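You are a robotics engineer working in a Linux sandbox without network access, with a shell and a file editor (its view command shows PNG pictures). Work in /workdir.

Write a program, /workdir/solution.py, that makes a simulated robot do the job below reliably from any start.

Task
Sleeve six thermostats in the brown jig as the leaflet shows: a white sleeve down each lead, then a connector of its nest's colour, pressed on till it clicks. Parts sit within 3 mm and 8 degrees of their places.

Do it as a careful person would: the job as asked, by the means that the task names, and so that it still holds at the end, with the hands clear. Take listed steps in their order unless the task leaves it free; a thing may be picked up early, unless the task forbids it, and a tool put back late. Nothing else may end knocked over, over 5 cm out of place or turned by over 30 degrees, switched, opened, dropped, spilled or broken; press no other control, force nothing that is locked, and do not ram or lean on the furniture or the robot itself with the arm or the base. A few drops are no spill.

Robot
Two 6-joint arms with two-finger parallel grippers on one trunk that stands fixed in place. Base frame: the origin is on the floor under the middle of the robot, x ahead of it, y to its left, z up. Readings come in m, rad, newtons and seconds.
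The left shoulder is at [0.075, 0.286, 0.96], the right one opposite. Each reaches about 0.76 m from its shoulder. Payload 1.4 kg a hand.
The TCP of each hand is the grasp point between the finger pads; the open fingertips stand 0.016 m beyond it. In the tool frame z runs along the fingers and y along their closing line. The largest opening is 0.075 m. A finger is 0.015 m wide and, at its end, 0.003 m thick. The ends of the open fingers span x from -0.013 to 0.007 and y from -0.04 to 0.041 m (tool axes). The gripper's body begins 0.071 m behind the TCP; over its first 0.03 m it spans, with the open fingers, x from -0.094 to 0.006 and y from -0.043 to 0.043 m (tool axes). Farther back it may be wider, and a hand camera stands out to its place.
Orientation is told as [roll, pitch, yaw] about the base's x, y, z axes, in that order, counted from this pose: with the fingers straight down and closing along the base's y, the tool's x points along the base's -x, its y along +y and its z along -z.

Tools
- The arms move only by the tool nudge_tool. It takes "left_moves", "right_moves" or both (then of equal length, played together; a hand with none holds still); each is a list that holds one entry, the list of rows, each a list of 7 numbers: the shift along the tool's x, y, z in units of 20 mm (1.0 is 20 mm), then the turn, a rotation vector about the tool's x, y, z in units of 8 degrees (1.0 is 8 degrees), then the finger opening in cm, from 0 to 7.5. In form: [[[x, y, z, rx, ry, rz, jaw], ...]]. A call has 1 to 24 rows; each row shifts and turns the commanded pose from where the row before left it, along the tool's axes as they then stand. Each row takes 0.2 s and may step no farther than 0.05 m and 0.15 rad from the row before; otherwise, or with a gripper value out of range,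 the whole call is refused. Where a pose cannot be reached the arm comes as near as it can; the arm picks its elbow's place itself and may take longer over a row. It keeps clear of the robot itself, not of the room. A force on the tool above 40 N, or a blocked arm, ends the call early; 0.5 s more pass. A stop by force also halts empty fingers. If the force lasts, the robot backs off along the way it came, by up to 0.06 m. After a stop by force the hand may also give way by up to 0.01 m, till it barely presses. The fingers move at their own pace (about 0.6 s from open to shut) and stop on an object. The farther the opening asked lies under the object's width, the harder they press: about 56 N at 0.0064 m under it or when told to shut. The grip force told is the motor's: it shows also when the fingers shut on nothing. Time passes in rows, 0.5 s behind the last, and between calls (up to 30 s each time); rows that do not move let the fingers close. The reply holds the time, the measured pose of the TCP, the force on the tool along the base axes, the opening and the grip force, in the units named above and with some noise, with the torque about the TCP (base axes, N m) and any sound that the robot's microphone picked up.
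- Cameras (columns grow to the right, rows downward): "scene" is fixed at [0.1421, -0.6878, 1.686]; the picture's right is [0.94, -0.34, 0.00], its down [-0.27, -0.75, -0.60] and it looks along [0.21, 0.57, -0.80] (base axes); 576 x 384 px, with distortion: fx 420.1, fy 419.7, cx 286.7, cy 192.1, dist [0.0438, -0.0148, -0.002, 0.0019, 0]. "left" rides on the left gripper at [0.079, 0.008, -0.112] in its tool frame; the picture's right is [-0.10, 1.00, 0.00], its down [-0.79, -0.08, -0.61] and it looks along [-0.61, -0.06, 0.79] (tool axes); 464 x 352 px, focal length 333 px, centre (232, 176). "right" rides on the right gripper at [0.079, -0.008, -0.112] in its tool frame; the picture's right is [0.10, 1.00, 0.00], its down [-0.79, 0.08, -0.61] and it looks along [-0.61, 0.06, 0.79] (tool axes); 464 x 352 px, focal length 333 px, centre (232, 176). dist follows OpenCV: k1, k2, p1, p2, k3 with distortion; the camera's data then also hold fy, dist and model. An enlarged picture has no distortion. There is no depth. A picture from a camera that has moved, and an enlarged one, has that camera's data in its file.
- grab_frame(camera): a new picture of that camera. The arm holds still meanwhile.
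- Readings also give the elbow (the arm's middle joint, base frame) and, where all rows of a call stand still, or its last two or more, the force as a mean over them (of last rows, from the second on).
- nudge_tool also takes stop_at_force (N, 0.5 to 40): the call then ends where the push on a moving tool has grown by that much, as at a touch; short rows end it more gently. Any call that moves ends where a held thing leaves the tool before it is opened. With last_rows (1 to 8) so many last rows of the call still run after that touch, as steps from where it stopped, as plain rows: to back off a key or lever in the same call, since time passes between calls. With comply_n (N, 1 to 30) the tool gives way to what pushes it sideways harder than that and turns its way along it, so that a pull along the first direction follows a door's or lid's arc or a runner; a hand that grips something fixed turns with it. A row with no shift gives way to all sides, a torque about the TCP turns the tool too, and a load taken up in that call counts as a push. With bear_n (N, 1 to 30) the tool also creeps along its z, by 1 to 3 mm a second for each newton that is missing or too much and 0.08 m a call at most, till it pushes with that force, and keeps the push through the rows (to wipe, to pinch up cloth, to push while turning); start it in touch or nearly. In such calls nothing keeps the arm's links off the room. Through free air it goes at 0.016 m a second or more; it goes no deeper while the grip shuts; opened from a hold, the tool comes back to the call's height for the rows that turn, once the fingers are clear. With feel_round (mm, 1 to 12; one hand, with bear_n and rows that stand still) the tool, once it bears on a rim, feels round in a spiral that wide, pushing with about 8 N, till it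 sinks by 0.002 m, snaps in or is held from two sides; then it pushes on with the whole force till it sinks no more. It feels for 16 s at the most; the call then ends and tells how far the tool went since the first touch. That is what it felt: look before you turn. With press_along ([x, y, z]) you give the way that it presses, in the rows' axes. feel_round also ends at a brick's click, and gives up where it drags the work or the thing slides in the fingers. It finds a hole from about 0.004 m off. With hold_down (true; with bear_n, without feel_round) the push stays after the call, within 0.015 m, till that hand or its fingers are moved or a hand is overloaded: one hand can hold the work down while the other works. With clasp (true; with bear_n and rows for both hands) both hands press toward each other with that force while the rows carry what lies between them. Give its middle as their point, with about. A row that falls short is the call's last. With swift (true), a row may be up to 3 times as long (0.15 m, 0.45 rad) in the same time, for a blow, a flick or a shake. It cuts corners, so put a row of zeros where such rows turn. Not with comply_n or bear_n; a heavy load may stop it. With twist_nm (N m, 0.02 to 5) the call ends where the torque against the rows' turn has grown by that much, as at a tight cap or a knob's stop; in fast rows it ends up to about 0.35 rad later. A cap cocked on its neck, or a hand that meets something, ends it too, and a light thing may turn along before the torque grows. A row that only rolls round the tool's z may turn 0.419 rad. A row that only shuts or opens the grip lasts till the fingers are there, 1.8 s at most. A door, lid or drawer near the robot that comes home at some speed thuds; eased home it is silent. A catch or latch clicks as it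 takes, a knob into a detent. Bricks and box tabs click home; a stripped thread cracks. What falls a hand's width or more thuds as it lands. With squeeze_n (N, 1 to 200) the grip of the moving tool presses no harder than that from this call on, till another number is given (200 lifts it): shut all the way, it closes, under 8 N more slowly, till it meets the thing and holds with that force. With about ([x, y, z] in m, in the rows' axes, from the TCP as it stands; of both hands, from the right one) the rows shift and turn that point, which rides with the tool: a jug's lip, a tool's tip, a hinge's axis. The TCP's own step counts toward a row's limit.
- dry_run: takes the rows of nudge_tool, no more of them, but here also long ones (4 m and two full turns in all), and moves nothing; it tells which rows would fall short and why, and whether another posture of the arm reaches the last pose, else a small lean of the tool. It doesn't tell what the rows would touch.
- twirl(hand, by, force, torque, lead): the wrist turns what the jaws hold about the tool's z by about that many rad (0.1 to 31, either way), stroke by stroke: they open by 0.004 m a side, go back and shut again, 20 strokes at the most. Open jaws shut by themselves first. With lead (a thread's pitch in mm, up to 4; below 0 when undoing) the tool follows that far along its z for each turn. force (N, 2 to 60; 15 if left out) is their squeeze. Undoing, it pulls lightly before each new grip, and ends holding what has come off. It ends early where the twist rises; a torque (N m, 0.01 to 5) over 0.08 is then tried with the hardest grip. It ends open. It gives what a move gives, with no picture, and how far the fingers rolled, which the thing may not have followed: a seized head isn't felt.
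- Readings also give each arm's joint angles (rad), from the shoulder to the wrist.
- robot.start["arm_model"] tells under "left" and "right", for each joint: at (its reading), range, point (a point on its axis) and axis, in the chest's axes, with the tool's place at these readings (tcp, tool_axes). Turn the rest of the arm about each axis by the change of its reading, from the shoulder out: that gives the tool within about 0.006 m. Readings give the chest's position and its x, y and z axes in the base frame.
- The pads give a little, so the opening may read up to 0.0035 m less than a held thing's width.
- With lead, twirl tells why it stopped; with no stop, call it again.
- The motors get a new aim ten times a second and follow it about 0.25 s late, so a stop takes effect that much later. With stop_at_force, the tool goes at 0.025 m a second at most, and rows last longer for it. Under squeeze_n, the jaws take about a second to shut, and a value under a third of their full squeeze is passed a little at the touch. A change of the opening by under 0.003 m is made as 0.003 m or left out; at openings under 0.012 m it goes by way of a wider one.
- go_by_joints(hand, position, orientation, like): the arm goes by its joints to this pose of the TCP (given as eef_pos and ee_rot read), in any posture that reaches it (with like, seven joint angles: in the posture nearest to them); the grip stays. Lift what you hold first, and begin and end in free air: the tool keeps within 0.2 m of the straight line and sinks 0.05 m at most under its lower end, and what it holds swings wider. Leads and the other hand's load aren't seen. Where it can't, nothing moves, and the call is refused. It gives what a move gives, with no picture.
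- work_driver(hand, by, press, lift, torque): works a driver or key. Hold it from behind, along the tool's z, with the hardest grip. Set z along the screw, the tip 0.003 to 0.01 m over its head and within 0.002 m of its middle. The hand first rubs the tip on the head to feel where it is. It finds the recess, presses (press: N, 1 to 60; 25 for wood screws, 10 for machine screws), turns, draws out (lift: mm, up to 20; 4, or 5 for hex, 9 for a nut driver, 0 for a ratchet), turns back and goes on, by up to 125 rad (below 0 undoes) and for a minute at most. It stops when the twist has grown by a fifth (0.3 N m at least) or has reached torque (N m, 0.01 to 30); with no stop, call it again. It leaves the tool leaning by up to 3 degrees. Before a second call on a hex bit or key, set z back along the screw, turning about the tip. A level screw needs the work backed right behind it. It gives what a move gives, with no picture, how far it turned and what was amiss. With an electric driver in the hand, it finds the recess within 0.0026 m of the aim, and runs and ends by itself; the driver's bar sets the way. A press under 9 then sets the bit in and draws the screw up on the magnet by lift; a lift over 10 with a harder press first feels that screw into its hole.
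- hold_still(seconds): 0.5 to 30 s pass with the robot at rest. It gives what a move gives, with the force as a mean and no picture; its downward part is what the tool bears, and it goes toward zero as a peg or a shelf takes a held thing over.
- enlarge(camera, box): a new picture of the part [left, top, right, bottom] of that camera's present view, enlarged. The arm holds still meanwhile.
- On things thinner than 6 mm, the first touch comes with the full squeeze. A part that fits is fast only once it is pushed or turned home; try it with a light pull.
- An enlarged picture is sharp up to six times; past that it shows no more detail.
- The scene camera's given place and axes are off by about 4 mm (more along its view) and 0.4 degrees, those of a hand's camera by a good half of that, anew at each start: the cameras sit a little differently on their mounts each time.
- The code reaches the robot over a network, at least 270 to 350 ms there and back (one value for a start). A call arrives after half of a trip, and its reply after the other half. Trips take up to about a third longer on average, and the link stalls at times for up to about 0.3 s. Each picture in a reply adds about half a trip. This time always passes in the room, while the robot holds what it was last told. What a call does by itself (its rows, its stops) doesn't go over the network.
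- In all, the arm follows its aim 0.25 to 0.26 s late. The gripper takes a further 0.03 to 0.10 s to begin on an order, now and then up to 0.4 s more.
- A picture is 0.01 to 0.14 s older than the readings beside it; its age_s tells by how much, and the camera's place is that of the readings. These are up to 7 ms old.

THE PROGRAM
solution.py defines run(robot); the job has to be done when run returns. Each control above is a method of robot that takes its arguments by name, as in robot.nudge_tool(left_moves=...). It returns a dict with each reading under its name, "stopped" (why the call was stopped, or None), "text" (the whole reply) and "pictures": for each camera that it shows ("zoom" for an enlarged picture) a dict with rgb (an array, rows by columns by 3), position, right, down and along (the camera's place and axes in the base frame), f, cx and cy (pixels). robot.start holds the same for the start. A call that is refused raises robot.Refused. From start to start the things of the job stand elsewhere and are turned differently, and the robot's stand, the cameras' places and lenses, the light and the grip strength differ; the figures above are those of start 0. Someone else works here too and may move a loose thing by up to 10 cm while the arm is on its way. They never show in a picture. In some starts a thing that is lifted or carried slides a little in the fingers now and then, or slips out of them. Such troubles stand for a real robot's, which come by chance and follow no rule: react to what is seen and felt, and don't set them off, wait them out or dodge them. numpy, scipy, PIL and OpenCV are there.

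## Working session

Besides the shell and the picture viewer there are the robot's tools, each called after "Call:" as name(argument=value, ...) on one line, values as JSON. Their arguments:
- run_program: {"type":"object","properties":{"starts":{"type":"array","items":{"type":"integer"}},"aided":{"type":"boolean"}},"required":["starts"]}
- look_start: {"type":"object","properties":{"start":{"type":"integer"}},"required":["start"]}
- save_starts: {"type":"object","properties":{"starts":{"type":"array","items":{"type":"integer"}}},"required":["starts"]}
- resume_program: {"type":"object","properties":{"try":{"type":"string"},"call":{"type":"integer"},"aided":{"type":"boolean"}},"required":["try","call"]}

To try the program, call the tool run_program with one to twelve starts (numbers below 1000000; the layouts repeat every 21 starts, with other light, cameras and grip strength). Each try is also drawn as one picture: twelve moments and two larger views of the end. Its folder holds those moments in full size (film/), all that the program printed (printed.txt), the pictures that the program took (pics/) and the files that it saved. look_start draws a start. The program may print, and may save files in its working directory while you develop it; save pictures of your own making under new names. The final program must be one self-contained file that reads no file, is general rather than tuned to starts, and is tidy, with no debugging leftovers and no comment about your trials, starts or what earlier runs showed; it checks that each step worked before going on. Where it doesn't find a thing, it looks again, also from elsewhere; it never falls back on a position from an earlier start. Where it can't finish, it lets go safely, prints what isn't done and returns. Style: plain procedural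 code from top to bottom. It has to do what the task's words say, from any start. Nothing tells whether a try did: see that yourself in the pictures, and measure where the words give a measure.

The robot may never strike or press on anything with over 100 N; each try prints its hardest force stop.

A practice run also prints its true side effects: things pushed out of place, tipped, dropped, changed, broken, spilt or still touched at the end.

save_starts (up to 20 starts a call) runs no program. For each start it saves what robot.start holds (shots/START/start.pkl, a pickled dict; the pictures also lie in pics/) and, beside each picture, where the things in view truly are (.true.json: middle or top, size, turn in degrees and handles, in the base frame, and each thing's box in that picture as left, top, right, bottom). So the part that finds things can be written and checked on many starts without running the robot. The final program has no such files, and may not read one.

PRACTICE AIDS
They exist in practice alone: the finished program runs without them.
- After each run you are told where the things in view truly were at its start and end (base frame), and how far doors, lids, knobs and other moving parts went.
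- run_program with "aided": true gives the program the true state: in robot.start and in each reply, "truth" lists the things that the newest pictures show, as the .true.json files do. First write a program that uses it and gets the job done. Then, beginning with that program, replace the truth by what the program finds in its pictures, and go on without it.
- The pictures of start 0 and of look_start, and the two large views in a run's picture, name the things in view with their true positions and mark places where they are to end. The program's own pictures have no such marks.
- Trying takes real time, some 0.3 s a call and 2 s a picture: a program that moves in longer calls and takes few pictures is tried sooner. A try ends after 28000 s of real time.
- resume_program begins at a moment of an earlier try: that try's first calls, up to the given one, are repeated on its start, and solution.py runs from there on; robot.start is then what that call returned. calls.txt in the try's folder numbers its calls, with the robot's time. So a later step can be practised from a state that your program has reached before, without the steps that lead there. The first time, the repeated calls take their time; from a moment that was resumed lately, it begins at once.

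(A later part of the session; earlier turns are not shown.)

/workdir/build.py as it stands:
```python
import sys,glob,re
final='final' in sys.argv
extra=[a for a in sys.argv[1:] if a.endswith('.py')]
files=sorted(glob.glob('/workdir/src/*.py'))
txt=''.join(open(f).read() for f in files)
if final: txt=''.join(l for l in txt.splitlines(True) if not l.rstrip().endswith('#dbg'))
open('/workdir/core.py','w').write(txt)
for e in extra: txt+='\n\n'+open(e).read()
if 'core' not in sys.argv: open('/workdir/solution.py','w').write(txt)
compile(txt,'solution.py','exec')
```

```bash
cd /workdir && cat src/75_fit.py
```

```text
# ---------------------------------------------------------------- fitting the parts

# How far the joints give under a torque (rad per N m): at their motors, which the readings show, and beyond them.
MOTOR_GIVE = 1 / np.array([350, 350, 350, 13, 13, 13])
HIDDEN_GIVE = np.array([1.2, 1.2, 1.2, 5, 5, 5]) * 1e-3


def in_nest(nest, *kinds):
    return [part for part in world["parts"] if part.get("nest") == nest and (part["kind"] in kinds or not kinds)]


def post_watcher(part, nest, unlike):
    """Bring the free hand's camera to where it sees the work at a nest from the side, or else make way for the scene camera.

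    Returns the watch: the arm whose camera it is (None for the scene camera) and its line of sight. None if no camera can see.
    """
    arm = arms[part["held"]]
    watcher, spot = other_arm(arm), work_spots(part["kind"], nest)[0]
    watcher["jaw"] = WATCHING_JAW
    for number, (_, pose) in zip(range(65), watch_poses(arm, part, nest, tool_pose(arm), unlike)):
        if np.sqrt(number) % 1 == 0 and find_way(watcher, pose):
            travel(watcher, *pose)
            return dict(arm=watcher, sight=unit(spot - camera_of(watcher)["pose"][0]))
    park(watcher)
    blockers = np.vstack([balls_of(one, tool_pose(one), one["opening"]) for one in arms.values()])
    if np.isfinite(watching_cost(world["scene"][0], arm, part, nest, tool_pose(arm), blockers)[0]):
        return dict(arm=None, sight=unit(spot - world["scene"][0]))
    return None


def measure_thermostat(arm, watch, part):
    """Find where the held thermostat is over the jig. Its lead can only tilt between the pads."""
    tool = tool_pose(arm)
    foot, axes = carried(tool, part["grip"])
    closing = tool[1][:, 1]
    part["frame"] = (foot, turn(np.cross(axes[:, 2], unit(axes[:, 2] - (axes[:, 2] @ closing) * closing))) @ axes)
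    views = [look_closely(who, middle_of(part), 0.125) for who in [arm] + ([watch["arm"]] if watch else [])]
    views = [unhidden(view, part) for view in views if not view["arm"] or locate_camera(view, 1 * DEG)]
    tool = tool_pose(arm)
    part["frame"] = (placed(tool, part["grip"][0]), part["frame"][1])
    ways = freedom(5 * MM * np.eye(3), [0.03 * closing, 0.2 * UP])
    frame, quality = fit_part(views, part, ways, 5 * MM) if len(views) > 1 else (None, 0)
    if quality < 0.55 and views and views[0]["arm"] is arm:
        frame, quality = fit_part(views[:1], part, across_sight(views[0], part), 5 * MM)
    log("  thermostat", [view["n"] for view in views], frame and (frame[0] - part["frame"][0]) / MM, frame and turn_of(frame[1] @ part["frame"][1].T) / DEG, quality) #dbg
    if quality < 0.55:
        raise Trouble("the thermostat in the hand could not be made out")
    part["frame"] = frame
    note_grip(arm, part, tool)


def seat(arm, watch, part, nest):
    """Put the held thermostat into its nest."""
    foot, axes = nest_frame(nest)
    for _ in range(4):
        before = carried(tool_pose(arm), part["grip"])
        measure_thermostat(arm, watch, part)
        over = foot + 8 * MM * UP
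        settle(arm, *tool_for((over, axes), part["grip"]), about=over, tries=4)
        if norm(flat(part["frame"][0] - before[0])) < 1.2 * MM and norm(flat(part["frame"][0] - foot)) < 4 * MM:
            break
    for _ in range(3):
        lower(arm, part["grip"][0], foot, 14 * MM)
        if placed(tool_pose(arm), part["grip"][0])[2] < foot[2] + 1.5 * MM:
            break
        wiggle(arm, foot, 2 * MM, 2.5 * DEG)
    ease_off(arm)
    measure_thermostat(arm, watch, part)
    off, spin = part["frame"][0] - foot, turn_of(part["frame"][1] @ axes.T)
    log("seated?", off / MM, spin / DEG) #dbg
    if norm(flat(off)) > 2.5 * MM or off[2] > 3 * MM or norm(spin) > 6 * DEG:
        raise Trouble("the thermostat did not go into its nest")


def lead_correction(view, kind, tip, foot):
    """The shift that puts a picture's camera right, told by where a lead shows in it under a part's foot."""
    top = tip + (min(foot[2] - tip[2], 0) - 2 * MM) * UP
    sleeve_top = tip - (LEAD_TOP - SLEEVE_FOOT - SLEEVE_LENGTH) * UP
    bottom = top - 30 * MM * UP if kind == "sleeve" else sleeve_top + 1 * MM * UP
    _, aside, clear = find_rod(view, bottom, top, LEAD_RADIUS, 6 * MM, 0.03 * norm(top - bottom))
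    if clear < 0.45:
        raise Trouble("the lead does not show")
    shift, below, plain = -aside * across_view(view, tip), 0, 0
    tip_shows = foot[2] - tip[2] > 1 * MM + CONNECTOR_RADIUS * np.tan(np.arcsin(unit(view["pose"][0] - tip)[2])) * (kind == "connector")
    if tip_shows or kind == "connector":
        end, radius = (tip - 0.8 * MM * UP, LEAD_RADIUS) if tip_shows else (sleeve_top, SLEEVE_RADIUS)
        _, below, plain = find_end(shifted(view, shift), (end, turn([np.pi, 0, 0])), radius, 8 * MM, (0.9 * MM, 6 * MM))
    log("    lead", view["n"], aside / MM, clear, "end", tip_shows, below / MM, plain) #dbg
    return shift + (plain > 0.45) * below * UP


def shifted(view, shift):
    return dict(view, pose=(view["pose"][0] + shift, view["pose"][1]))


def measure_over(arm, watch, part, tip, reach):
    """Find by two cameras where the held sleeve or connector is, as measured from a lead. Returns by how much it was off."""
    frame, kind = carried(tool_pose(arm), part["grip"]), part["kind"]
    axis = frame[1][:, 2]
    radius, length = (SLEEVE_RADIUS, 22 * MM) if kind == "sleeve" else (CONNECTOR_RADIUS, 7 * MM)
    views = [look_closely(who, (tip + frame[0]) / 2 - 5 * MM * UP, 0.1) for who in (arm, watch["arm"])]
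    if "shift" not in watch:
        watch["shift"] = lead_correction(views[1], kind, tip, frame[0])
    ways, misses, leans = [], [], []
    for view in (shifted(views[0], lead_correction(views[0], kind, tip, frame[0])), shifted(views[1], watch["shift"])):
        side = across_view(view, tip)
        beside, above, quality = find_end(view, frame, radius, min(length, 8 * MM), (reach, 1.3 * reach))
        foot, lean = frame[0] + beside * side + above * axis, 0
        if kind == "sleeve" or view["arm"] is not arm:
            low, high, clear = find_rod(view, foot + 0.5 * MM * axis, foot + length * axis, radius, 2 * MM, 0.25 * length)
            if clear > 0.5:
                beside, lean = beside + low, (high - low) / length
        log("  over", view["n"], "part", beside / MM, above / MM, lean / DEG, quality) #dbg
        if quality < 0.45:
            raise Trouble("the end of the %s does not show" % kind)
        upward = np.cross(unit(tip - view["pose"][0]), side)
        ways += [side, 0.1 * upward]
        misses += [beside, 0.1 * above * (upward @ axis)]
        leans += [lean * (1 if kind == "sleeve" else ramp(abs(lean), 0.5 * DEG, 4 * DEG)), 0]
    shift = np.linalg.lstsq(ways, misses, rcond=None)[0]
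    spin = np.cross(axis, np.linalg.lstsq(ways, leans, rcond=None)[0])
    part["frame"] = (frame[0] + shift, turn(spin) @ frame[1])
    note_grip(arm, part, tool_pose(arm))
    log("  foot", (part["frame"][0] - tip) / MM, part["frame"][1][:2, 2] / DEG) #dbg
    return norm(flat(shift))


def upright_over(arm, part, foot):
    """The tool pose near the present one in which the held part stands upright at foot."""
    frame = carried(tool_pose(arm), part["grip"])
    return tool_for((foot, turn(np.cross(frame[1][:, 2], UP)) @ frame[1]), part["grip"])


def start_on_lead(arm, watch, part, tip, depth):
    """Bring the held part's lower end over a lead's tip and down onto it."""
    if watch is None:
        raise Trouble("no second camera can see the lead")
    over = tip + 4 * MM * UP
    for number in range(5):
        surprise = measure_over(arm, watch, part, tip, (4 if number else 9) * MM)
        settle(arm, *upright_over(arm, part, over), 0.6 * MM, about=over, tries=4)
        if number and surprise < 1.3 * MM:
            break
    else:
        raise Trouble("the cameras do not agree on where the %s is" % part["kind"])
    lower(arm, part["grip"][0], tip, placed(tool_pose(arm), part["grip"][0])[2] - tip[2] + depth)
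    try:
        measure_over(arm, watch, part, tip, 5 * MM)
    except Trouble:
        part["frame"] = carried(tool_pose(arm), part["grip"])
    off = part["frame"][0] - tip
    log("on lead?", off / MM) #dbg
    if norm(flat(off)) > dict(sleeve=2.5, connector=4)[part["kind"]] * MM or off[2] > dict(sleeve=-3.5, connector=-1)[part["kind"]] * MM:
        raise Trouble("the %s did not go onto the lead" % part["kind"])


def thread(arm, watch, part, nest):
    """Slide the held sleeve down a lead, as far as the hand can go."""
    tip = lead_tip(nest)
    start_on_lead(arm, watch, part, tip, 9 * MM)
    p, axes = tool_pose(arm)
    drops = np.linspace(0, part["frame"][0][2] - fitted_frame("sleeve", nest)[0][2] - 4 * MM, 15)
    path = (p - drops[:, None] * UP, np.array([axes] * len(drops)))
    near, far = clearance(dict(arm, load=None), *path, 0.016, [part] + in_nest(nest))
    free = np.cumprod((near > 2 * MM) & (far > 3 * MM) & (joint_room(arm, *path) > 0.03)).sum()
    lower(arm, part["grip"][0], tip, max(drops[free - 1] if free else 0, 12 * MM), 7 * MM)


def give_under_push(arm, point, give):
    """Shift of a point of the hand, and the hand's turn, by which the joints give when it pushes down with one newton."""
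    tool = tool_pose(arm)
    basis = error_basis(arm, *tool)[:, :6]
    basis[:3] += np.cross(basis[3:].T, point - tool[0]).T
    return basis @ (give * -basis[2])


def press(arm, watch, part, nest):
    """Press the held connector down its lead till it clicks, keeping it straight as the arm gives. Tells whether it is home."""
    tip = lead_tip(nest)
    foot, push, sunk, resting, clicked = part["frame"][0], 3.0, 0.0, 0, False
    hidden_before, strayed = give_under_push(arm, foot, HIDDEN_GIVE) * push, np.zeros(3)
    while push < 36 and resting < 2 and norm(flat(foot - tip)) < 7 * MM:
        frame = carried(tool_pose(arm), part["grip"])
        more = 4 if arm["force"][2] < 20 else 3
        hidden_now = give_under_push(arm, frame[0], HIDDEN_GIVE) * push - hidden_before
        axis = turn(-hidden_now[3:]) @ frame[1][:, 2]
        ahead = give_under_push(arm, frame[0], MOTOR_GIVE + HIDDEN_GIVE) * more
        if norm(arm["aim"][0] + ahead[:3] - arm["reading"][0]) > 0.088:
            break
        reply = step(arm, ahead[:3] + 0.7 * flat(tip - frame[0] + hidden_now[:3] - strayed) - sunk * UP,
                     ahead[3:] + 0.7 * np.cross(axis, UP), frame[0], pace=0.004, rest=2)
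        clicked = clicked or "snap" in reply["text"] or "click" in reply["text"]
        if reply["stopped"]:
            break
        push += more
        guess = placed(tool_pose(arm), part["grip"][0]) - give_under_push(arm, foot, HIDDEN_GIVE)[:3] * push + hidden_before[:3]
        guess, height, quality = flat(guess + strayed) + (foot[2] - 2 * MM) * UP, foot[2], 0
        if watch:
            view = shifted(look_closely(watch["arm"], tip - 5 * MM * UP, 0.1), watch["shift"])
            beside, above, quality = find_end(view, (guess, np.eye(3)), CONNECTOR_RADIUS, 6 * MM, (3.5 * MM, 6 * MM))
            if quality > 0.45:
                strayed += beside * across_view(view, tip)
                guess, height = guess + beside * across_view(view, tip), guess[2] + above
        sunk, foot = max(foot[2] - height, 0), flat(guess) + height * UP
        resting += clicked or foot[2] < tip[2] - CONNECTOR_DEPTH + 1 * MM
        log("  press", world.get("shots"), push, (foot - tip) / MM, strayed / MM, quality, arm["force"], norm(arm["aim"][0] - arm["reading"][0]) / MM) #dbg
        if clicked and foot[2] < tip[2] - CONNECTOR_DEPTH + 1.5 * MM:
            break
    unloaded = upright_over(arm, part, tip + (foot[2] - tip[2] - 1 * MM) * UP)
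    play(arm, straight(arm["aim"], reading_for(arm, *unloaded), 0.008, 0.04), 1)
    settle(arm, *upright_over(arm, part, flat(tip) + placed(tool_pose(arm), part["grip"][0])[2] * UP), 1.2 * MM, tries=3)
    return clicked


def fit(part, nests, costs):
    """Fit a held part at one of these nests and let it go."""
    arm, kind, failures = arms[part["held"]], part["kind"], []
    while len(failures) < 4:
        move = plan_fitting(part, nests, costs, failures)
        if move is None:
            break
        nest, watch = move["nest"], None
        log("FIT", kind, nest, move["cost"], pitch_of(move["over"][1]) / DEG) #dbg
        try:
            travel(arm, *move["over"])
            watch = post_watcher(part, nest, [failure["watch"]["sight"] for failure in failures if failure["watch"]])
            if kind == "thermostat":
                seat(arm, watch, part, nest)
            elif kind == "sleeve":
                thread(arm, watch, part, nest)
            else:
                start_on_lead(arm, watch, part, lead_tip(nest), 6 * MM)
        except Trouble as trouble:
            log("TROUBLE in fit:", trouble) #dbg
            failures.append(dict(move, watch=watch))
            world["doubted"] |= {nest}
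            step(arm, max(move["over"][0][2] - tool_pose(arm)[0][2], 0) * UP, pace=0.004, rest=1)
        else:
            world["doubted"] |= {nest}
            return finish_fit(arm, watch, part, nest)
    raise Trouble("the %s could not be fitted" % kind)


def finish_fit(arm, watch, part, nest):
    """Let go of a part that is in its nest or on its lead, a connector after pressing it home."""
    part.update(nest=nest, good=False)
    part.pop("hole", None)
    try:
        if part["kind"] == "connector":
            part["clicked"] = press(arm, watch, part, nest)
    finally:
        let_go(arm, part, fitted_frame(part["kind"], nest))


def press_again(part):
    """Take hold of a connector that is on its lead but not home, and press it anew."""
    part["fails"] += 1
    move = choose_move(part, fitting_goals(part, [part["nest"]])[0], 0)
    if move is None:
        raise Trouble("the connector cannot be reached on its lead")
    log("PRESS AGAIN", part["nest"], move["arm"]["side"]) #dbg
    go_and_look(move["arm"], middle_of(part), in_nest(part["nest"]), elevation=40 * DEG)
    grasp(part, move)
    world["doubted"] |= {part["nest"]}
    finish_fit(move["arm"], None, part, part["nest"])


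def as_it_should_be(view, part):
    """Whether a picture shows a fitted part in its place; None if it does not show it at all."""
    foot, axes = fitted_frame(part["kind"], part["nest"])
    if part["kind"] == "sleeve":
        sleeve, lead = (find_rod(view, foot + 8 * MM * UP, foot + 58 * MM * UP, radius, 3 * MM, 2 * MM)[2]
                        for radius in (SLEEVE_RADIUS, LEAD_RADIUS))
        log("  verify sleeve", view["n"], sleeve, lead) #dbg
        return sleeve > max(lead - 0.03, 0.5) or None
    ways = ON_LEVEL if part["kind"] == "thermostat" else freedom([5 * MM * across_view(view, foot), 8 * MM * UP])
    frame, quality = fit_part([unhidden(view, part)], dict(part, frame=(foot, axes)), ways, 6 * MM)
    log("  verify", part["kind"], view["n"], (frame[0] - foot) / MM, turn_of(frame[1] @ axes.T)[2] / DEG, quality, part.get("clicked")) #dbg
    if quality < 0.5:
        return None
    if part["kind"] == "thermostat":
        return norm(frame[0] - foot) < 2.8 * MM and norm(turn_of(frame[1] @ axes.T)) < 7 * DEG
    part["frame"] = (foot + (frame[0] - foot)[2] * UP, axes)
    return norm(flat(frame[0] - foot)) < 4 * MM and frame[0][2] - foot[2] < (4 if part["clicked"] else 2.2) * MM


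def verify(nest):
    """Look at the part that was fitted last at a nest, from more sides if it does not look right, and note what is amiss."""
    part = max(in_nest(nest), key=lambda one: KINDS.index(one["kind"]))
    target, elevation = middle_of(part), (60 if part["kind"] == "thermostat" else 35) * DEG
    sights, verdicts = [], []
    while len(sights) < 3 and not any(verdicts):
        arm = best_eye(target, in_nest(nest), sights, elevation)
        go_and_look(arm, target, in_nest(nest), sights, elevation=elevation)
        view = look_closely(arm, target, 0.13)
        if part["kind"] == "thermostat":
            locate_camera(view, 1 * DEG)
        sights.append(unit(target - view["pose"][0]))
        verdicts.append(as_it_should_be(view, part))
    part["good"] = any(verdicts)
    log("VERIFIED" if part["good"] else "AMISS", part["kind"], nest, verdicts) #dbg
    if not part["good"] and part["kind"] == "thermostat":
        del part["nest"]
    elif all(verdict is None for verdict in verdicts):
        forget(part)
```

```bash
cd /workdir && cat src/80_start.py src/90_job.py; cat x0.py x1.py
```

```text
# ---------------------------------------------------------------- getting ready

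# The robot's own body: the plate that the arms stand on, the pole between them, and the head.
ROBOT_BODY = [((np.zeros(3), np.eye(3)), low, high) for low, high in (
    ((-0.15, -0.43, 0.78), (0.165, 0.43, 0.895)), ((-0.12, -0.05, 0.85), (0.025, 0.05, 1.5)), ((-0.2, -0.12, 1.45), (0.06, 0.12, 1.6)))]


def wake_up(robot):
    """Get to know the arms and the cameras."""
    world.update(robot=robot, boxes=list(ROBOT_BODY), screens=ROBOT_BODY[:1], supports=[], parts=[], doubted=set())
    for side in SIDES:
        arms[side] = new_arm(side, robot.start)
        arms[side]["white"] = white_balance(robot.start["pictures"][side]["rgb"])
    take_readings(robot.start)
    scene = new_view(robot.start["pictures"]["scene"], np.ones(3))
    world["scene"], world["white"] = scene["pose"], white_balance(scene["rgb"])


def calibrate_hand(arm):
    """Raise the hand toward the wall to find how its camera sits, and fold the arm away."""
    for swing, pitch in ((0, 0.7), (-0.4, 0.5), (0.4, 0.5), (0, 0.3)):
        travel(arm, *pose_at(arm, [swing, -0.1, 1.3, pitch, 0, 0]))
        if calibrate_camera(arm):
            break
    park(arm)


def seek(find):
    """Look with the scene camera till find gives something, with the arms swung elsewhere for each new try."""
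    for swing in (0.9, 1.5, 0.2, 0.9):
        for arm in arms.values():
            park(arm, swing)
        result = find()
        if result is not None:
            return result
    return None


def sight_jig():
    x = find_jig(look(None))
    if x is None:
        return None
    view = look_closely(None, level_frame(x, JIG_TOP)[0], 0.55)
    x, share = fit_level(view, JIG_EDGES, x, JIG_TOP, (8, 4, 2, 2))
    world["jig"] = level_frame(x, JIG_TOP)
    log("jig", x * 1000, share, dot_colours(view).max(1)) #dbg
    return [COLOURS[i] for i in dot_colours(view).argmax(1)] if share > 0.4 and dot_colours(view).max(1).min() > 0.2 else None


def sight_holder():
    x = find_holder(look(None, placed(world["jig"], (0, -0.2, 0)), 2))
    if x is None:
        return None
    x, share = fit_level(look_closely(None, level_frame(x, HOLDER_TOP)[0], 0.35), HOLDER_EDGES, x, HOLDER_TOP, (8, 4, 2, 2))
    log("holder", local(world["jig"], level_frame(x, HOLDER_TOP)[0]) * 1000, share) #dbg
    return level_frame(x, HOLDER_TOP)


def find_bench():
    """Find the jig, the holder with its sleeves and the leaflet, and mark what the arms must keep away from."""
    colours = seek(sight_jig)
    if colours is None:
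        raise Trouble("the jig was not found")
    jig, world["colours"] = world["jig"], colours
    holder = world["holder"] = seek(sight_holder)
    if holder is None:
        raise Trouble("the sleeves were not found")
    x = seek(lambda: find_leaflet(look(None)))
    if x is None:
        raise Trouble("the leaflet was not found, so the way past it is unknown")
    log("leaflet", local(jig, level_frame(x, TABLE)[0]) * 1000, wrap(x[2] - heading(jig[1][:, 0])) / DEG) #dbg
    width, height = LEAFLET_SIZE[0] / 2 + 5 * MM, LEAFLET_SIZE[1] + 5 * MM
    leaflet = ((level_frame(x, TABLE)[0], yawed(x[2]) @ turn([0, LEAFLET_LEAN, 0])), (-4 * MM, -width, 0), (0.2, width, height))
    world["supports"] = [(jig, (-0.032, -0.156, -0.02), (0.024, 0.156, 0)), (holder, (-0.084, -0.062, -0.02), (0.084, 0.062, 0))]
    wall = (jig, (0.41, -2, -0.1), (1, 2, 2))
    neighbour = [(jig, (-0.15, NEIGHBOUR, -0.1), (1, 2, 0.04)), (jig, (0.08, 0.52, -0.1), (1, 2, 0.27))]
    world["screens"] += [leaflet]
    world["boxes"] += [leaflet, wall] + neighbour + world["supports"]
    world["parts"] += [dict(kind="sleeve", hole=hole, frame=(placed(holder, hole - HOLE_DEPTH * UP), holder[1]))
                       for hole in HOLDER_SLEEVES]


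def true_up(arm):
    """Look at the jig from several sides, to learn how the hand truly stands."""
    sights = []
    for y in (0, 0.06, -0.06, 0, 0.1, -0.1):
        if len(arm["sightings"]) < 3:
            target = placed(world["jig"], (0, y, 0))
            view = go_and_look(arm, target, (), sights, 0.025 if arm["sightings"] else 0.06)
            log("true up", arm["side"], view["n"], view.get("located"), view.get("fit", [0])[:2]) #dbg
            sights.append(unit(target - view["pose"][0]))
    if not arm["sightings"]:
        raise Trouble("the %s hand's camera does not see the jig" % arm["side"])
    park(arm)


# ---------------------------------------------------------------- the job

MOST_TRIES = 7


def open_nests(kind, colour=None):
    """The nests that are ready for a part of this kind, and for a connector, of this colour."""
    return [nest for nest in range(6) if len(in_nest(nest)) == KINDS.index(kind)
            and (kind != "connector" or colour in (None, world["colours"][nest]))]


def nests_for(part):
    """The nests that will need a part like this one; all if it is one too many."""
    return [nest for nest in range(6) if not in_nest(nest, part["kind"])
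            and (part["kind"] != "connector" or world["colours"][nest] == part["colour"])] or list(range(6))


def candidates(kind):
    return [part for part in loose(kind) if open_nests(kind, part.get("colour")) and part.get("fails", 0) < MOST_TRIES]


def inspect(part, arm=None):
    """Look closely at a part with the hand that is given, or with the one that gets there best."""
    (examine_holder if "hole" in part else examine)(arm or best_eye(middle_of(part), [part]), part)


def plan_and_take(part, plan):
    """Take a part as plan(sides) chooses, after a fresh look with the hand that does it. Returns the move, or None."""
    fresh = not part.get("examined")
    if fresh:
        inspect(part)
    move = plan(SIDES)
    if move and not (fresh and move["arm"]["side"] == part["examined"]):
        inspect(part, move["arm"])
        move = plan([move["arm"]["side"]])
    if move:
        log("TAKE", part["kind"], part.get("colour"), move["arm"]["side"], "cost", move["cost"], "pitch", pitch_of(move["pose"][1]) / DEG, "grip", local(part["frame"], move["pose"][0]) / MM, move["opening"] / MM) #dbg
        grasp(part, move)
        lift(move["arm"], part)
    return move


def put_away(part):
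    """Put a held part on a free place from which it is easy to fit, or else back where it came from."""
    arm = arms[part["held"]]
    move = choose_move(part, bench_goals(part, nests_for(part)), 0.02)
    log("ASIDE", part["kind"], move and move["frame"][0] * 1000) #dbg
    set_down(arm, part, move["frame"] if move else part["origin"])
    if move and "hole" not in part:
        part.update(moves=part.get("moves", 0) + 1, tried=[])


def move_aside(part):
    """Move a part to a better place. Tells whether there was a way to."""
    if plan_and_take(part, lambda sides: choose_move(part, bench_goals(part, nests_for(part)), 0.02, False, sides)):
        put_away(part)
        return True
    return False


def by_the_jig(part):
    return box_gap(middle_of(part), *world["supports"][0])


def in_the_way(part):
    """Whether a connector has to be moved before the thermostats stand in the jig."""
    if support_under(middle_of(part)) == JIG_TOP:
        return True
    if by_the_jig(part) > 0.14 or part.get("moves"):
        return False
    if not part.get("examined"):
        inspect(part)
    move = when_jig_is_full(choose_move, part, *fitting_goals(part, nests_for(part))[:2])
    return move is None or move["cost"] > 4


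def clear_the_jig():
    """Move the connectors that lie on the jig or close by it. Returns what it costs to fill each nest before the rest are gone."""
    costs = np.zeros(6)
    for part in sorted(loose("connector"), key=by_the_jig):
        if any(part is other for other in world["parts"]) and not part.get("harmless"):
            part["hitches"] = part.get("hitches", 0) + 1
            if part["hitches"] <= MOST_TRIES:
                part["harmless"] = not in_the_way(part)
                if part["harmless"] or move_aside(part):
                    continue
                part["hitches"] -= 1
            distances = norm(flat(np.array([nest_frame(nest)[0] for nest in range(6)]) - middle_of(part)))
            on_jig = support_under(middle_of(part)) == JIG_TOP
            costs += np.where(on_jig & (distances < 30 * MM), np.inf, 6 * ramp(-distances, -0.15, -0.05))
    return costs


def fit_next(kind):
    """Fit one more part of a kind, or bring one nearer to that. Tells whether there was one to work on."""
    costs = clear_the_jig() if kind == "thermostat" else np.zeros(6)
    if not candidates(kind) or np.isinf(costs[open_nests(kind)]).all():
        return False
    part = min(candidates(kind), key=lambda one: by_the_jig(one) + 0.3 * one.get("fails", 0) - one.get("moves", 0) * (kind == "thermostat"))
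    part["fails"] = part.get("fails", 0) + 1
    nests = open_nests(kind, part.get("colour"))
    limit = np.inf if "hole" in part else 5 + 2 * part.get("moves", 0) + part["fails"] + costs[nests].min()

    def plan(sides):
        move = plan_fitting(part, nests, costs, sides=sides) if part["kind"] == kind else None
        return move if move and move["cost"] < limit else None

    if plan_and_take(part, plan):
        fit(part, nests, costs)
    elif part["kind"] == kind and "hole" not in part and move_aside(part):
        part["fails"] -= 0.5
    return True


def empty_the_hands():
    """After a mishap, put down what is held. A lead is too thin for the opening to tell whether it still is."""
    for part in [part for part in world["parts"] if part.get("held")]:
        arm = arms[part["held"]]
        if arm["opening"] > arm["width"] - PAD_GIVE:
            put_away(part)
        else:
            log("LOST", part["kind"], tool_pose(arm)[0] * 1000) #dbg
            let_go(arm, part, part["frame"])
            forget(part)


def search(kind):
    """Look for missing parts, first with the scene camera and then all over the bench with the hands' cameras."""
    log("SEARCH", kind) #dbg
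    survey()
    for y in (0, -0.2, 0.2, -0.4, 0.38):
        for x in (-0.13, 0.12, 0.27):
            target = placed(world["jig"], (x, y, TABLE - JIG_TOP))
            if not candidates(kind) and room_gap((target + 0.02 * UP)[None], world["parts"])[0] > 0:
                attempt(go_and_look, best_eye(target), target)
    return bool(candidates(kind))


def attempt(function, *arguments):
    """Tells whether a step went through."""
    try:
        function(*arguments)
        return True
    except Trouble as trouble:
        log("TROUBLE:", trouble) #dbg
        print("A step failed:", trouble)
        return False


def next_step(progress):
    """Do what is most pressing: clear up after a mishap, check what was just fitted, or fit more."""
    empty_the_hands()
    while world["doubted"]:
        nest = world["doubted"].pop()
        if in_nest(nest):
            verify(nest)
    slack = [part for nest in range(6) for part in in_nest(nest, "connector") if not part["good"] and part["fails"] < MOST_TRIES]
    kinds = [kind for kind in KINDS if open_nests(kind) and progress[kind] < 2]
    if kinds and kinds[0] != progress.get("stage"): progress["stage"] = kinds[0]; checkpoint(kinds[0]) #dbg
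    if slack:
        press_again(slack[0])
    elif kinds:
        if not fit_next(kinds[0]):
            progress[kinds[0]] += 0.25 if search(kinds[0]) else 1
    elif not progress["checked"]:
        progress["checked"], world["doubted"] = True, set(range(6))
    else:
        progress["over"] = True


def do_job():
    progress = dict(dict.fromkeys(KINDS, 0), checked=False, over=False)
    for _ in range(120):
        if not progress["over"]:
            attempt(next_step, progress)


def stand_back():
    empty_the_hands()
    for arm in arms.values():
        park(arm)


def report():
    lacking = ["nest %d: %s %s" % (nest + 1, kind, "not rightly fitted" if in_nest(nest, kind) else "missing")
               for nest in range(6) for kind in KINDS if not any(part["good"] for part in in_nest(nest, kind))]
    print("Not done: " + "; ".join(lacking) if lacking else "All six thermostats are sleeved and have their connectors.")


def run(robot):
    wake_up(robot)
    steps = [(calibrate_hand, arm) for arm in arms.values()] + [(find_bench,), (survey,)] + [(true_up, arm) for arm in arms.values()]
    if all(any(attempt(*one) for _ in range(3)) for one in steps):
        do_job()
    any(attempt(stand_back) for _ in range(4))
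    report()
def setup(robot):
    np.set_printoptions(linewidth=250,suppress=True,precision=2)
    world.update(robot=robot,boxes=[((np.zeros(3),np.eye(3)),(-0.15,-0.43,0.78),(0.165,0.43,0.895))],parts=[])
    for side in SIDES: arms[side]=new_arm(side,robot.start)
    take_readings(robot.start)
    for a in arms.values():a['aim']=a['reading']
    v=new_view(robot.start['pictures']['scene'],np.ones(3));world['scene']=v['pose'];world['white']=white_balance(v['rgb'])
    for a in arms.values():
        a['white']=white_balance(robot.start['pictures'][a['side']]['rgb'])
        travel(a,*pose_at(a,[0,-0.1,1.3,0.7,0,0]));calibrate_camera(a)
        park(a)
    v=look(None);x=find_jig(v)
    world['jig']=level_frame(x,JIG_TOP)
    v=look(None,world['jig'][0],2.5);x,q=fit_level(v,JIG_EDGES,x,JIG_TOP,(8,4,2,2));log('jig',x*1000,q)
    world['jig']=level_frame(x,JIG_TOP);world['colours']=[COLOURS[i] for i in dot_colours(v).argmax(1)]
    v=look(None,placed(world['jig'],(0,-0.2,0)),2);h=find_holder(v)
    world['holder']=level_frame(h,HOLDER_TOP)
    v=look(None,world['holder'][0],4);h,q=fit_level(v,HOLDER_EDGES,h,HOLDER_TOP,(8,4,2,2));world['holder']=level_frame(h,HOLDER_TOP)
    world['boxes']+=[(world['jig'],(-0.032,-0.156,-0.02),(0.024,0.156,0)),(world['holder'],(-0.084,-0.062,-0.02),(0.084,0.062,0.0)),((placed(world['jig'],(0.17,0,-0.014)),world['jig'][1]@turn(np.array([0,0.52,0]))),(0,-0.25,0),(0.3,0.9,0.31))]
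    rng=np.random.default_rng(1)
    for a in arms.values():
        n=0
        for k in range(3000):
            R=tool_axes(rng.uniform(-2.5,2.5),rng.uniform(-0.2,0.9));T=placed(world['jig'],(0,rng.uniform(-0.1,0.1),0))
            d=R@a['mount'][1]@unit(np.array([rng.uniform(-0.2,0.2),-0.27,1]));p=T-d*rng.uniform(0.2,0.32)-R@a['mount'][0]
            if joint_room(a,p,R)<0.1 or lowest_point(a,p,R)[0]<0.865 or min(clearance(a,p,R,0.075))[0]<0.02:continue
            try:travel(a,p,R)
            except Trouble as e:log(e);continue
            v=look(a);ok=locate_camera(v,7*DEG if n==0 else 3*DEG)
            n+=1
            if n==3:break
        park(a)
def dump(name):
    pickle.dump(({k:v for k,v in world.items() if k!='robot'},arms),open(name,'wb'))
class Wrap:
    def __init__(s,robot,start): s.r=robot;s.start=start;s.n=0
    def __getattr__(s,k):
        f=getattr(s.r,k)
        if k=='Refused':return f
        def g(**kw):
            r=f(**kw);s.last=r
            odd=[l[:200] for l in r['text'].splitlines() if not l.startswith(('left_','right_','chest','truth','clock','left j','right j','taken','stops so')) and 'of its own' not in l]
            if odd:log('   TEXT',k,odd)
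            return r
        return g
def restore(robot,name,start):
    np.set_printoptions(linewidth=250,suppress=True,precision=2)
    w,a=pickle.load(open(name,'rb'));world.update(w);arms.update(a)
    for q in arms.values():q['parked']=q['parked'] or 0;q['parking']=False
    world['robot']=Wrap(robot,pickle.load(open(start,'rb')));take_readings(robot.start)
def seen(name=''):
    return [t for t in world['robot'].last.get('truth',[]) if name in t['name']]
def view_pose(a,T,dist,yaw,pitch,up=0.0):
    R=tool_axes(yaw,pitch);d=R@a['mount'][1]@unit(np.array([0,-up,1]));return T-d*dist-R@a['mount'][0],R
def show(name=''):
    log(*['\n   %s %s yaw %s tilt %s z %s'%(t['name'][-12:],t['centre'],t['yaw'],t['tilt'],t['foot_top_z']) for t in seen(name)])

def parts5():
    o=np.array([-0.0045,-0.001,0]);P=[]
    for x,y,yaw in ((0.478,0.196,160),(0.632,0.037,178),(0.585,0.182,124),(0.432,-0.044,-168),(0.692,0.234,-1),(0.402,0.019,-120)):
        P.append(dict(kind='thermostat',colour='yellow',frame=(np.array([x,y,0.74])+o,yawed(yaw*DEG))))
    for h in HOLDER_SLEEVES:P.append(dict(kind='sleeve',frame=(placed(world['holder'],h-16*MM*UP),np.eye(3))))
    for c,p,yaw in (('red',(0.486,-0.074,0.753),-153),('blue',(0.369,-0.328,0.745),162),('yellow',(0.508,-0.117,0.759),48),('blue',(0.503,-0.274,0.745),178),('red',(0.373,-0.223,0.745),-81),('yellow',(0.423,-0.244,0.745),-45)):
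        R=yawed(yaw*DEG)@turn(np.array([0,np.pi/2,0]));P.append(dict(kind='connector',colour=c,frame=(np.array(p)+o-0.013*R[:,2],R)))
    world['parts']=P;return P
def say(r,a):
    log(r['stopped'],'tcp',tool_pose(a)[0]*1000,'F',a['force'],'open',a['opening']*1000,r[a['side']+'_gripper_force'],'lag',(a['aim'][0]-a['reading'][0])*1000,[l[:300] for l in r['text'].splitlines() if not l.startswith(('left_','right_','chest','clock','truth','left j','right j','taken')) and 'of its own' not in l])

def near(name,p,d=0.04):
    T=world['robot'].grab_frame(camera='scene').get('truth',[])
    log(*['%s %s yaw %s tilt %s z %s'%(t['name'][-12:],t['centre'],t['yaw'],t['tilt'],t['foot_top_z']) for t in T if name in t['name'] and norm(flat(np.array(t['centre'])-p))<d])
import sys
def checkpoint(name):
    dump(name+'.pkl');world['robot'].hold_still(seconds=0.5);log('CHECKPOINT',name)
real_run=run
def guarded(robot,f):
    np.set_printoptions(linewidth=250,suppress=True,precision=2)
    out=sys.stdout;sys.stdout=open('log.txt','w')
    try:f()
    except Exception:
        traceback.print_exc(file=sys.stdout);print('EXC',traceback.format_exc().splitlines()[-1],file=out)
    sys.stdout.flush()
    t=open('log.txt').read()
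    print('cpu %.0f'%time.process_time(),'nests',[len(in_nest(n)) for n in range(6)],'good',sum(bool(p.get('good')) for p in world['parts']),'troubles',t.count('TROUBLE'),'lost',t.count('LOST'),'amiss',t.count('AMISS'),'clock %.0f'%world['clock'],'aside',t.count('ASIDE'),file=out)
    dump('end.pkl')
def run(robot):
    pickle.dump(robot.start,open('start.pkl','wb'))
    guarded(robot,lambda:real_run(Wrap(robot,robot.start)))
```

```bash
cd /workdir && grep -h "STOPPED" runs/0[23]*/log.txt | sed -e 's/^ *[0-9.]* //' -e 's/\[.*//' | sed -e 's/[0-9.]\+/N/g' | sort | uniq -c | sort -rn | head; cat mk.sh; cat mock_extra.py | head -80; grep -n "def load_layout" -A22 mock.py
```

```text
      6 STOPPED left stopped in row N (left hand): the arm was blocked (forearm on the robot's body); the commanded pose is now the measured one 
      3 STOPPED right stopped in row N (right hand): the force on the tool passed its limit at N N (the readings are from after the stop); the commanded pose is now the measured one 
      1 STOPPED right stopped in row N (right hand): the held thing left the tool; the commanded pose is now the measured one 
      1 STOPPED left stopped in row N (left hand): the held thing left the tool; the commanded pose is now the measured one 
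      1 STOPPED left stopped in row N (left hand): the arm was blocked (arm near the other arm); the commanded pose is now the measured one 
#!/bin/bash
# mk.sh layouts...
cd /workdir; python3 build.py core; echo "$@" | tr ' ' '\n' | xargs -P2 -n1 python3 mock.py 2>&1 | sort -n | cut -c1-${W:-260}
new_fields={}
50:def load_layout(s):
51-    w,a,st=pickle.loads(pickle.load(open('/workdir/layouts.pkl','rb'))[s%100])
52-    class R:start=st;Refused=KeyError
53-    world.clear();world.update(w,robot=R,clock=0,doubted=set());arms.clear();arms.update(a)
54-    rng=np.random.default_rng(s)
55-    world['colours']=list(rng.permutation(['red','blue','yellow']*2))
56-    if len(loose('thermostat'))<6:world['parts'].append(dict(kind='thermostat',colour='yellow',frame=(placed(world['jig'],(-0.12,0.3,-0.014)),np.eye(3)),detail=1000))
57-    for c in COLOURS:
58-        while sum(p['colour']==c for p in loose('connector'))<2:
59-            q=placed(world['jig'],(rng.uniform(-0.15,0.13),rng.uniform(-0.35,0.1),TABLE-JIG_TOP+4.5*MM))
60-            if q[0]>0.24 and room_gap((q+6*MM*UP)[None])[0]>10*MM and min(box_gap(q,*b) for b in world['boxes'])>0.018 and min(norm(flat(middle_of(p)-q)) for p in world['parts'])>0.035:
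61-                Rr=yawed(rng.uniform(0,6.3))@LYING;world['parts'].append(dict(kind='connector',colour=c,frame=(q-Rr@MIDDLES['connector'],Rr),detail=1000))
62-    for arm in arms.values():
63-        arm['aim']=arm['reading']=parked_pose(arm,0.9);arm['parked']=0.9;arm['sightings']=[0,0,0];arm['follow']=0
64-        for k,v in new_fields.items():arm.setdefault(k,v)
65-if __name__=='__main__':
66-  for s in map(int,sys.argv[1:]):
67-    if s%100==4:continue
68-    load_layout(s);LOG.clear();t0=time.process_time()
69-    try:do_job();stand_back();report()
70-    except Exception:LOG.append(traceback.format_exc());print_('EXC',traceback.format_exc().splitlines()[-3:])
71-    open(f'/workdir/mocklog/{s}.txt','w').write('\n'.join(LOG)+'\n')
72-    pickle.dump(({k:v for k,v in world.items() if k!='robot'},arms),open(f'/workdir/mocklog/{s}.pkl','wb'))
```

```bash
cd /workdir && cat t21.py; cat x5.py | head -60; cat dv.py
```

```text
exec(open('/workdir/dv.py').read())
ims=[]
for run in ('034_start0','034_start7','034_start10','034_start5'):
    L=[l for l in open(f'runs/{run}/log.txt') if '  views' in l]
    for l in L[1::2]:
        v=load(run,int(l.split()[-1]));t0=time.time();S=streaks_in(v,[]);dt=time.time()-t0
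        ims.append(draw(v,scale=0.46,lines=[(s[0],'red' if s[1]=='sleeve' else 'blue') for s in S],flip=True,gain=float(np.clip(110/np.percentile(v['grey'],70),1,2)),text='%d '%v['n']+' '.join('%.1f'%s[2] for s in S)))
print(dt)
sheet(ims,6)
def job(robot):
    wake_up(Wrap(robot,robot.start))
    steps = [(calibrate_hand, arm) for arm in arms.values()] + [(find_bench,), (survey,)] + [(true_up, arm) for arm in arms.values()]
    for one in steps:attempt(*one)
    rng=np.random.default_rng(int(world['jig'][0][0]*1e4))
    def drop(part):
        if not plan_and_take(part,lambda sides:plan_fitting(part,[2,3],np.zeros(6),sides=sides)):return
        arm=arms[part['held']]
        for _ in range(200):
            T=placed(world['jig'],(rng.uniform(-0.12,0.08),rng.uniform(-0.25,0.15),rng.uniform(0.11,0.13)))
            R=yawed(rng.uniform(0,6.3))@turn([rng.normal()*0.15,0,0])
            pose=tool_for((T,R),part['grip'])
            if joint_room(arm,*pose)>0.1 and min(clearance(arm,*pose,0.02,alone=True))>0.01 and attempt(travel,arm,*pose):break
        arm['load']=None;forget(part);set_jaw(arm,0.04);r=robot.hold_still(seconds=2)
    for part in sorted(loose('thermostat'),key=by_the_jig)[:4]+loose('sleeve')[:4]:attempt(drop,part)
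    log('DROPPED');dump('dropped.pkl')
    survey()
    T={}
    for side in (None,):
        for x in (-0.2,0,0.2):
            look(None,placed(world['jig'],(0,x,0)),2)
            for t in world['robot'].last.get('truth',[]):T[t['name'],tuple(t['centre'])]=t
    lying=[t for t in T.values() if ('sleeve' in t['name'] or 'thermostat' in t['name']) and t['tilt']>20 and 'leaflet' not in t['name']]
    pickle.dump(list(T.values()),open('truth.pk','wb'))
    for t in lying:
        log('LYING',t)
        P=np.array(t['centre']);arm=best_eye(P);sights=[]
        for k in range(2):
            try:v=go_and_look(arm,P,(),sights)
            except Trouble:continue
            w=look_closely(arm,P,0.16);sights.append(unit(P-v['pose'][0]));log('  views',v['n'],w['n'])
    checkpoint('lying')
def run(robot):
    pickle.dump(robot.start,open('start.pkl','wb'))
    guarded(robot,lambda:job(robot))
exec(open('/workdir/core.py').read())
from PIL import Image,ImageDraw
np.set_printoptions(linewidth=250,suppress=True,precision=2)
def load(run,n):
    d=pickle.load(open(f'/workdir/runs/{run}/v{n:03d}.pkl','rb'));world.update(d['world'])
    if d['arm']:
        a=d['arm'];a['sightings']=[];arms[a['side']]=a;v=hand_view(a,d['picture'])
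    else:v=new_view(d['picture'],world['white'],world['scene'])
    v['n']=n;v['clock']=d['clock']
    return v
def draw(v,pts=(),lines=(),scale=2,flip=False,gain=1.0,text=None):
    im=Image.fromarray(np.clip(v['rgb']*gain,0,255).astype(np.uint8));im=im.resize((int(im.width*scale),int(im.height*scale)),Image.BICUBIC);d=ImageDraw.Draw(im)
    for P,c in pts:
        P=np.asarray(P);px=project(v,P) if P.shape[-1]==3 else P
        for u,w in (px.reshape(-1,2)+0.5)*scale-0.5:d.ellipse([u-1.2,w-1.2,u+1.2,w+1.2],fill=c)
    for P,c in lines:
        P=np.asarray(P);px=project(v,P) if P.shape[-1]==3 else P
        d.line([tuple(q) for q in (px+0.5)*scale-0.5],fill=c)
    if flip:im=im.rotate(180)
    ImageDraw.Draw(im).text((3,3),str(text if text is not None else v.get('n','')),fill=(255,255,0))
    return im
def sheet(ims,cols=2,out='/workdir/pics/a.png'):
    w=max(i.width for i in ims);h=max(i.height for i in ims);W=Image.new('RGB',(w*min(cols,len(ims)),h*-(-len(ims)//cols)))
    for k,i in enumerate(ims):W.paste(i,(k%cols*w,k//cols*h))
    W.save(out)
```

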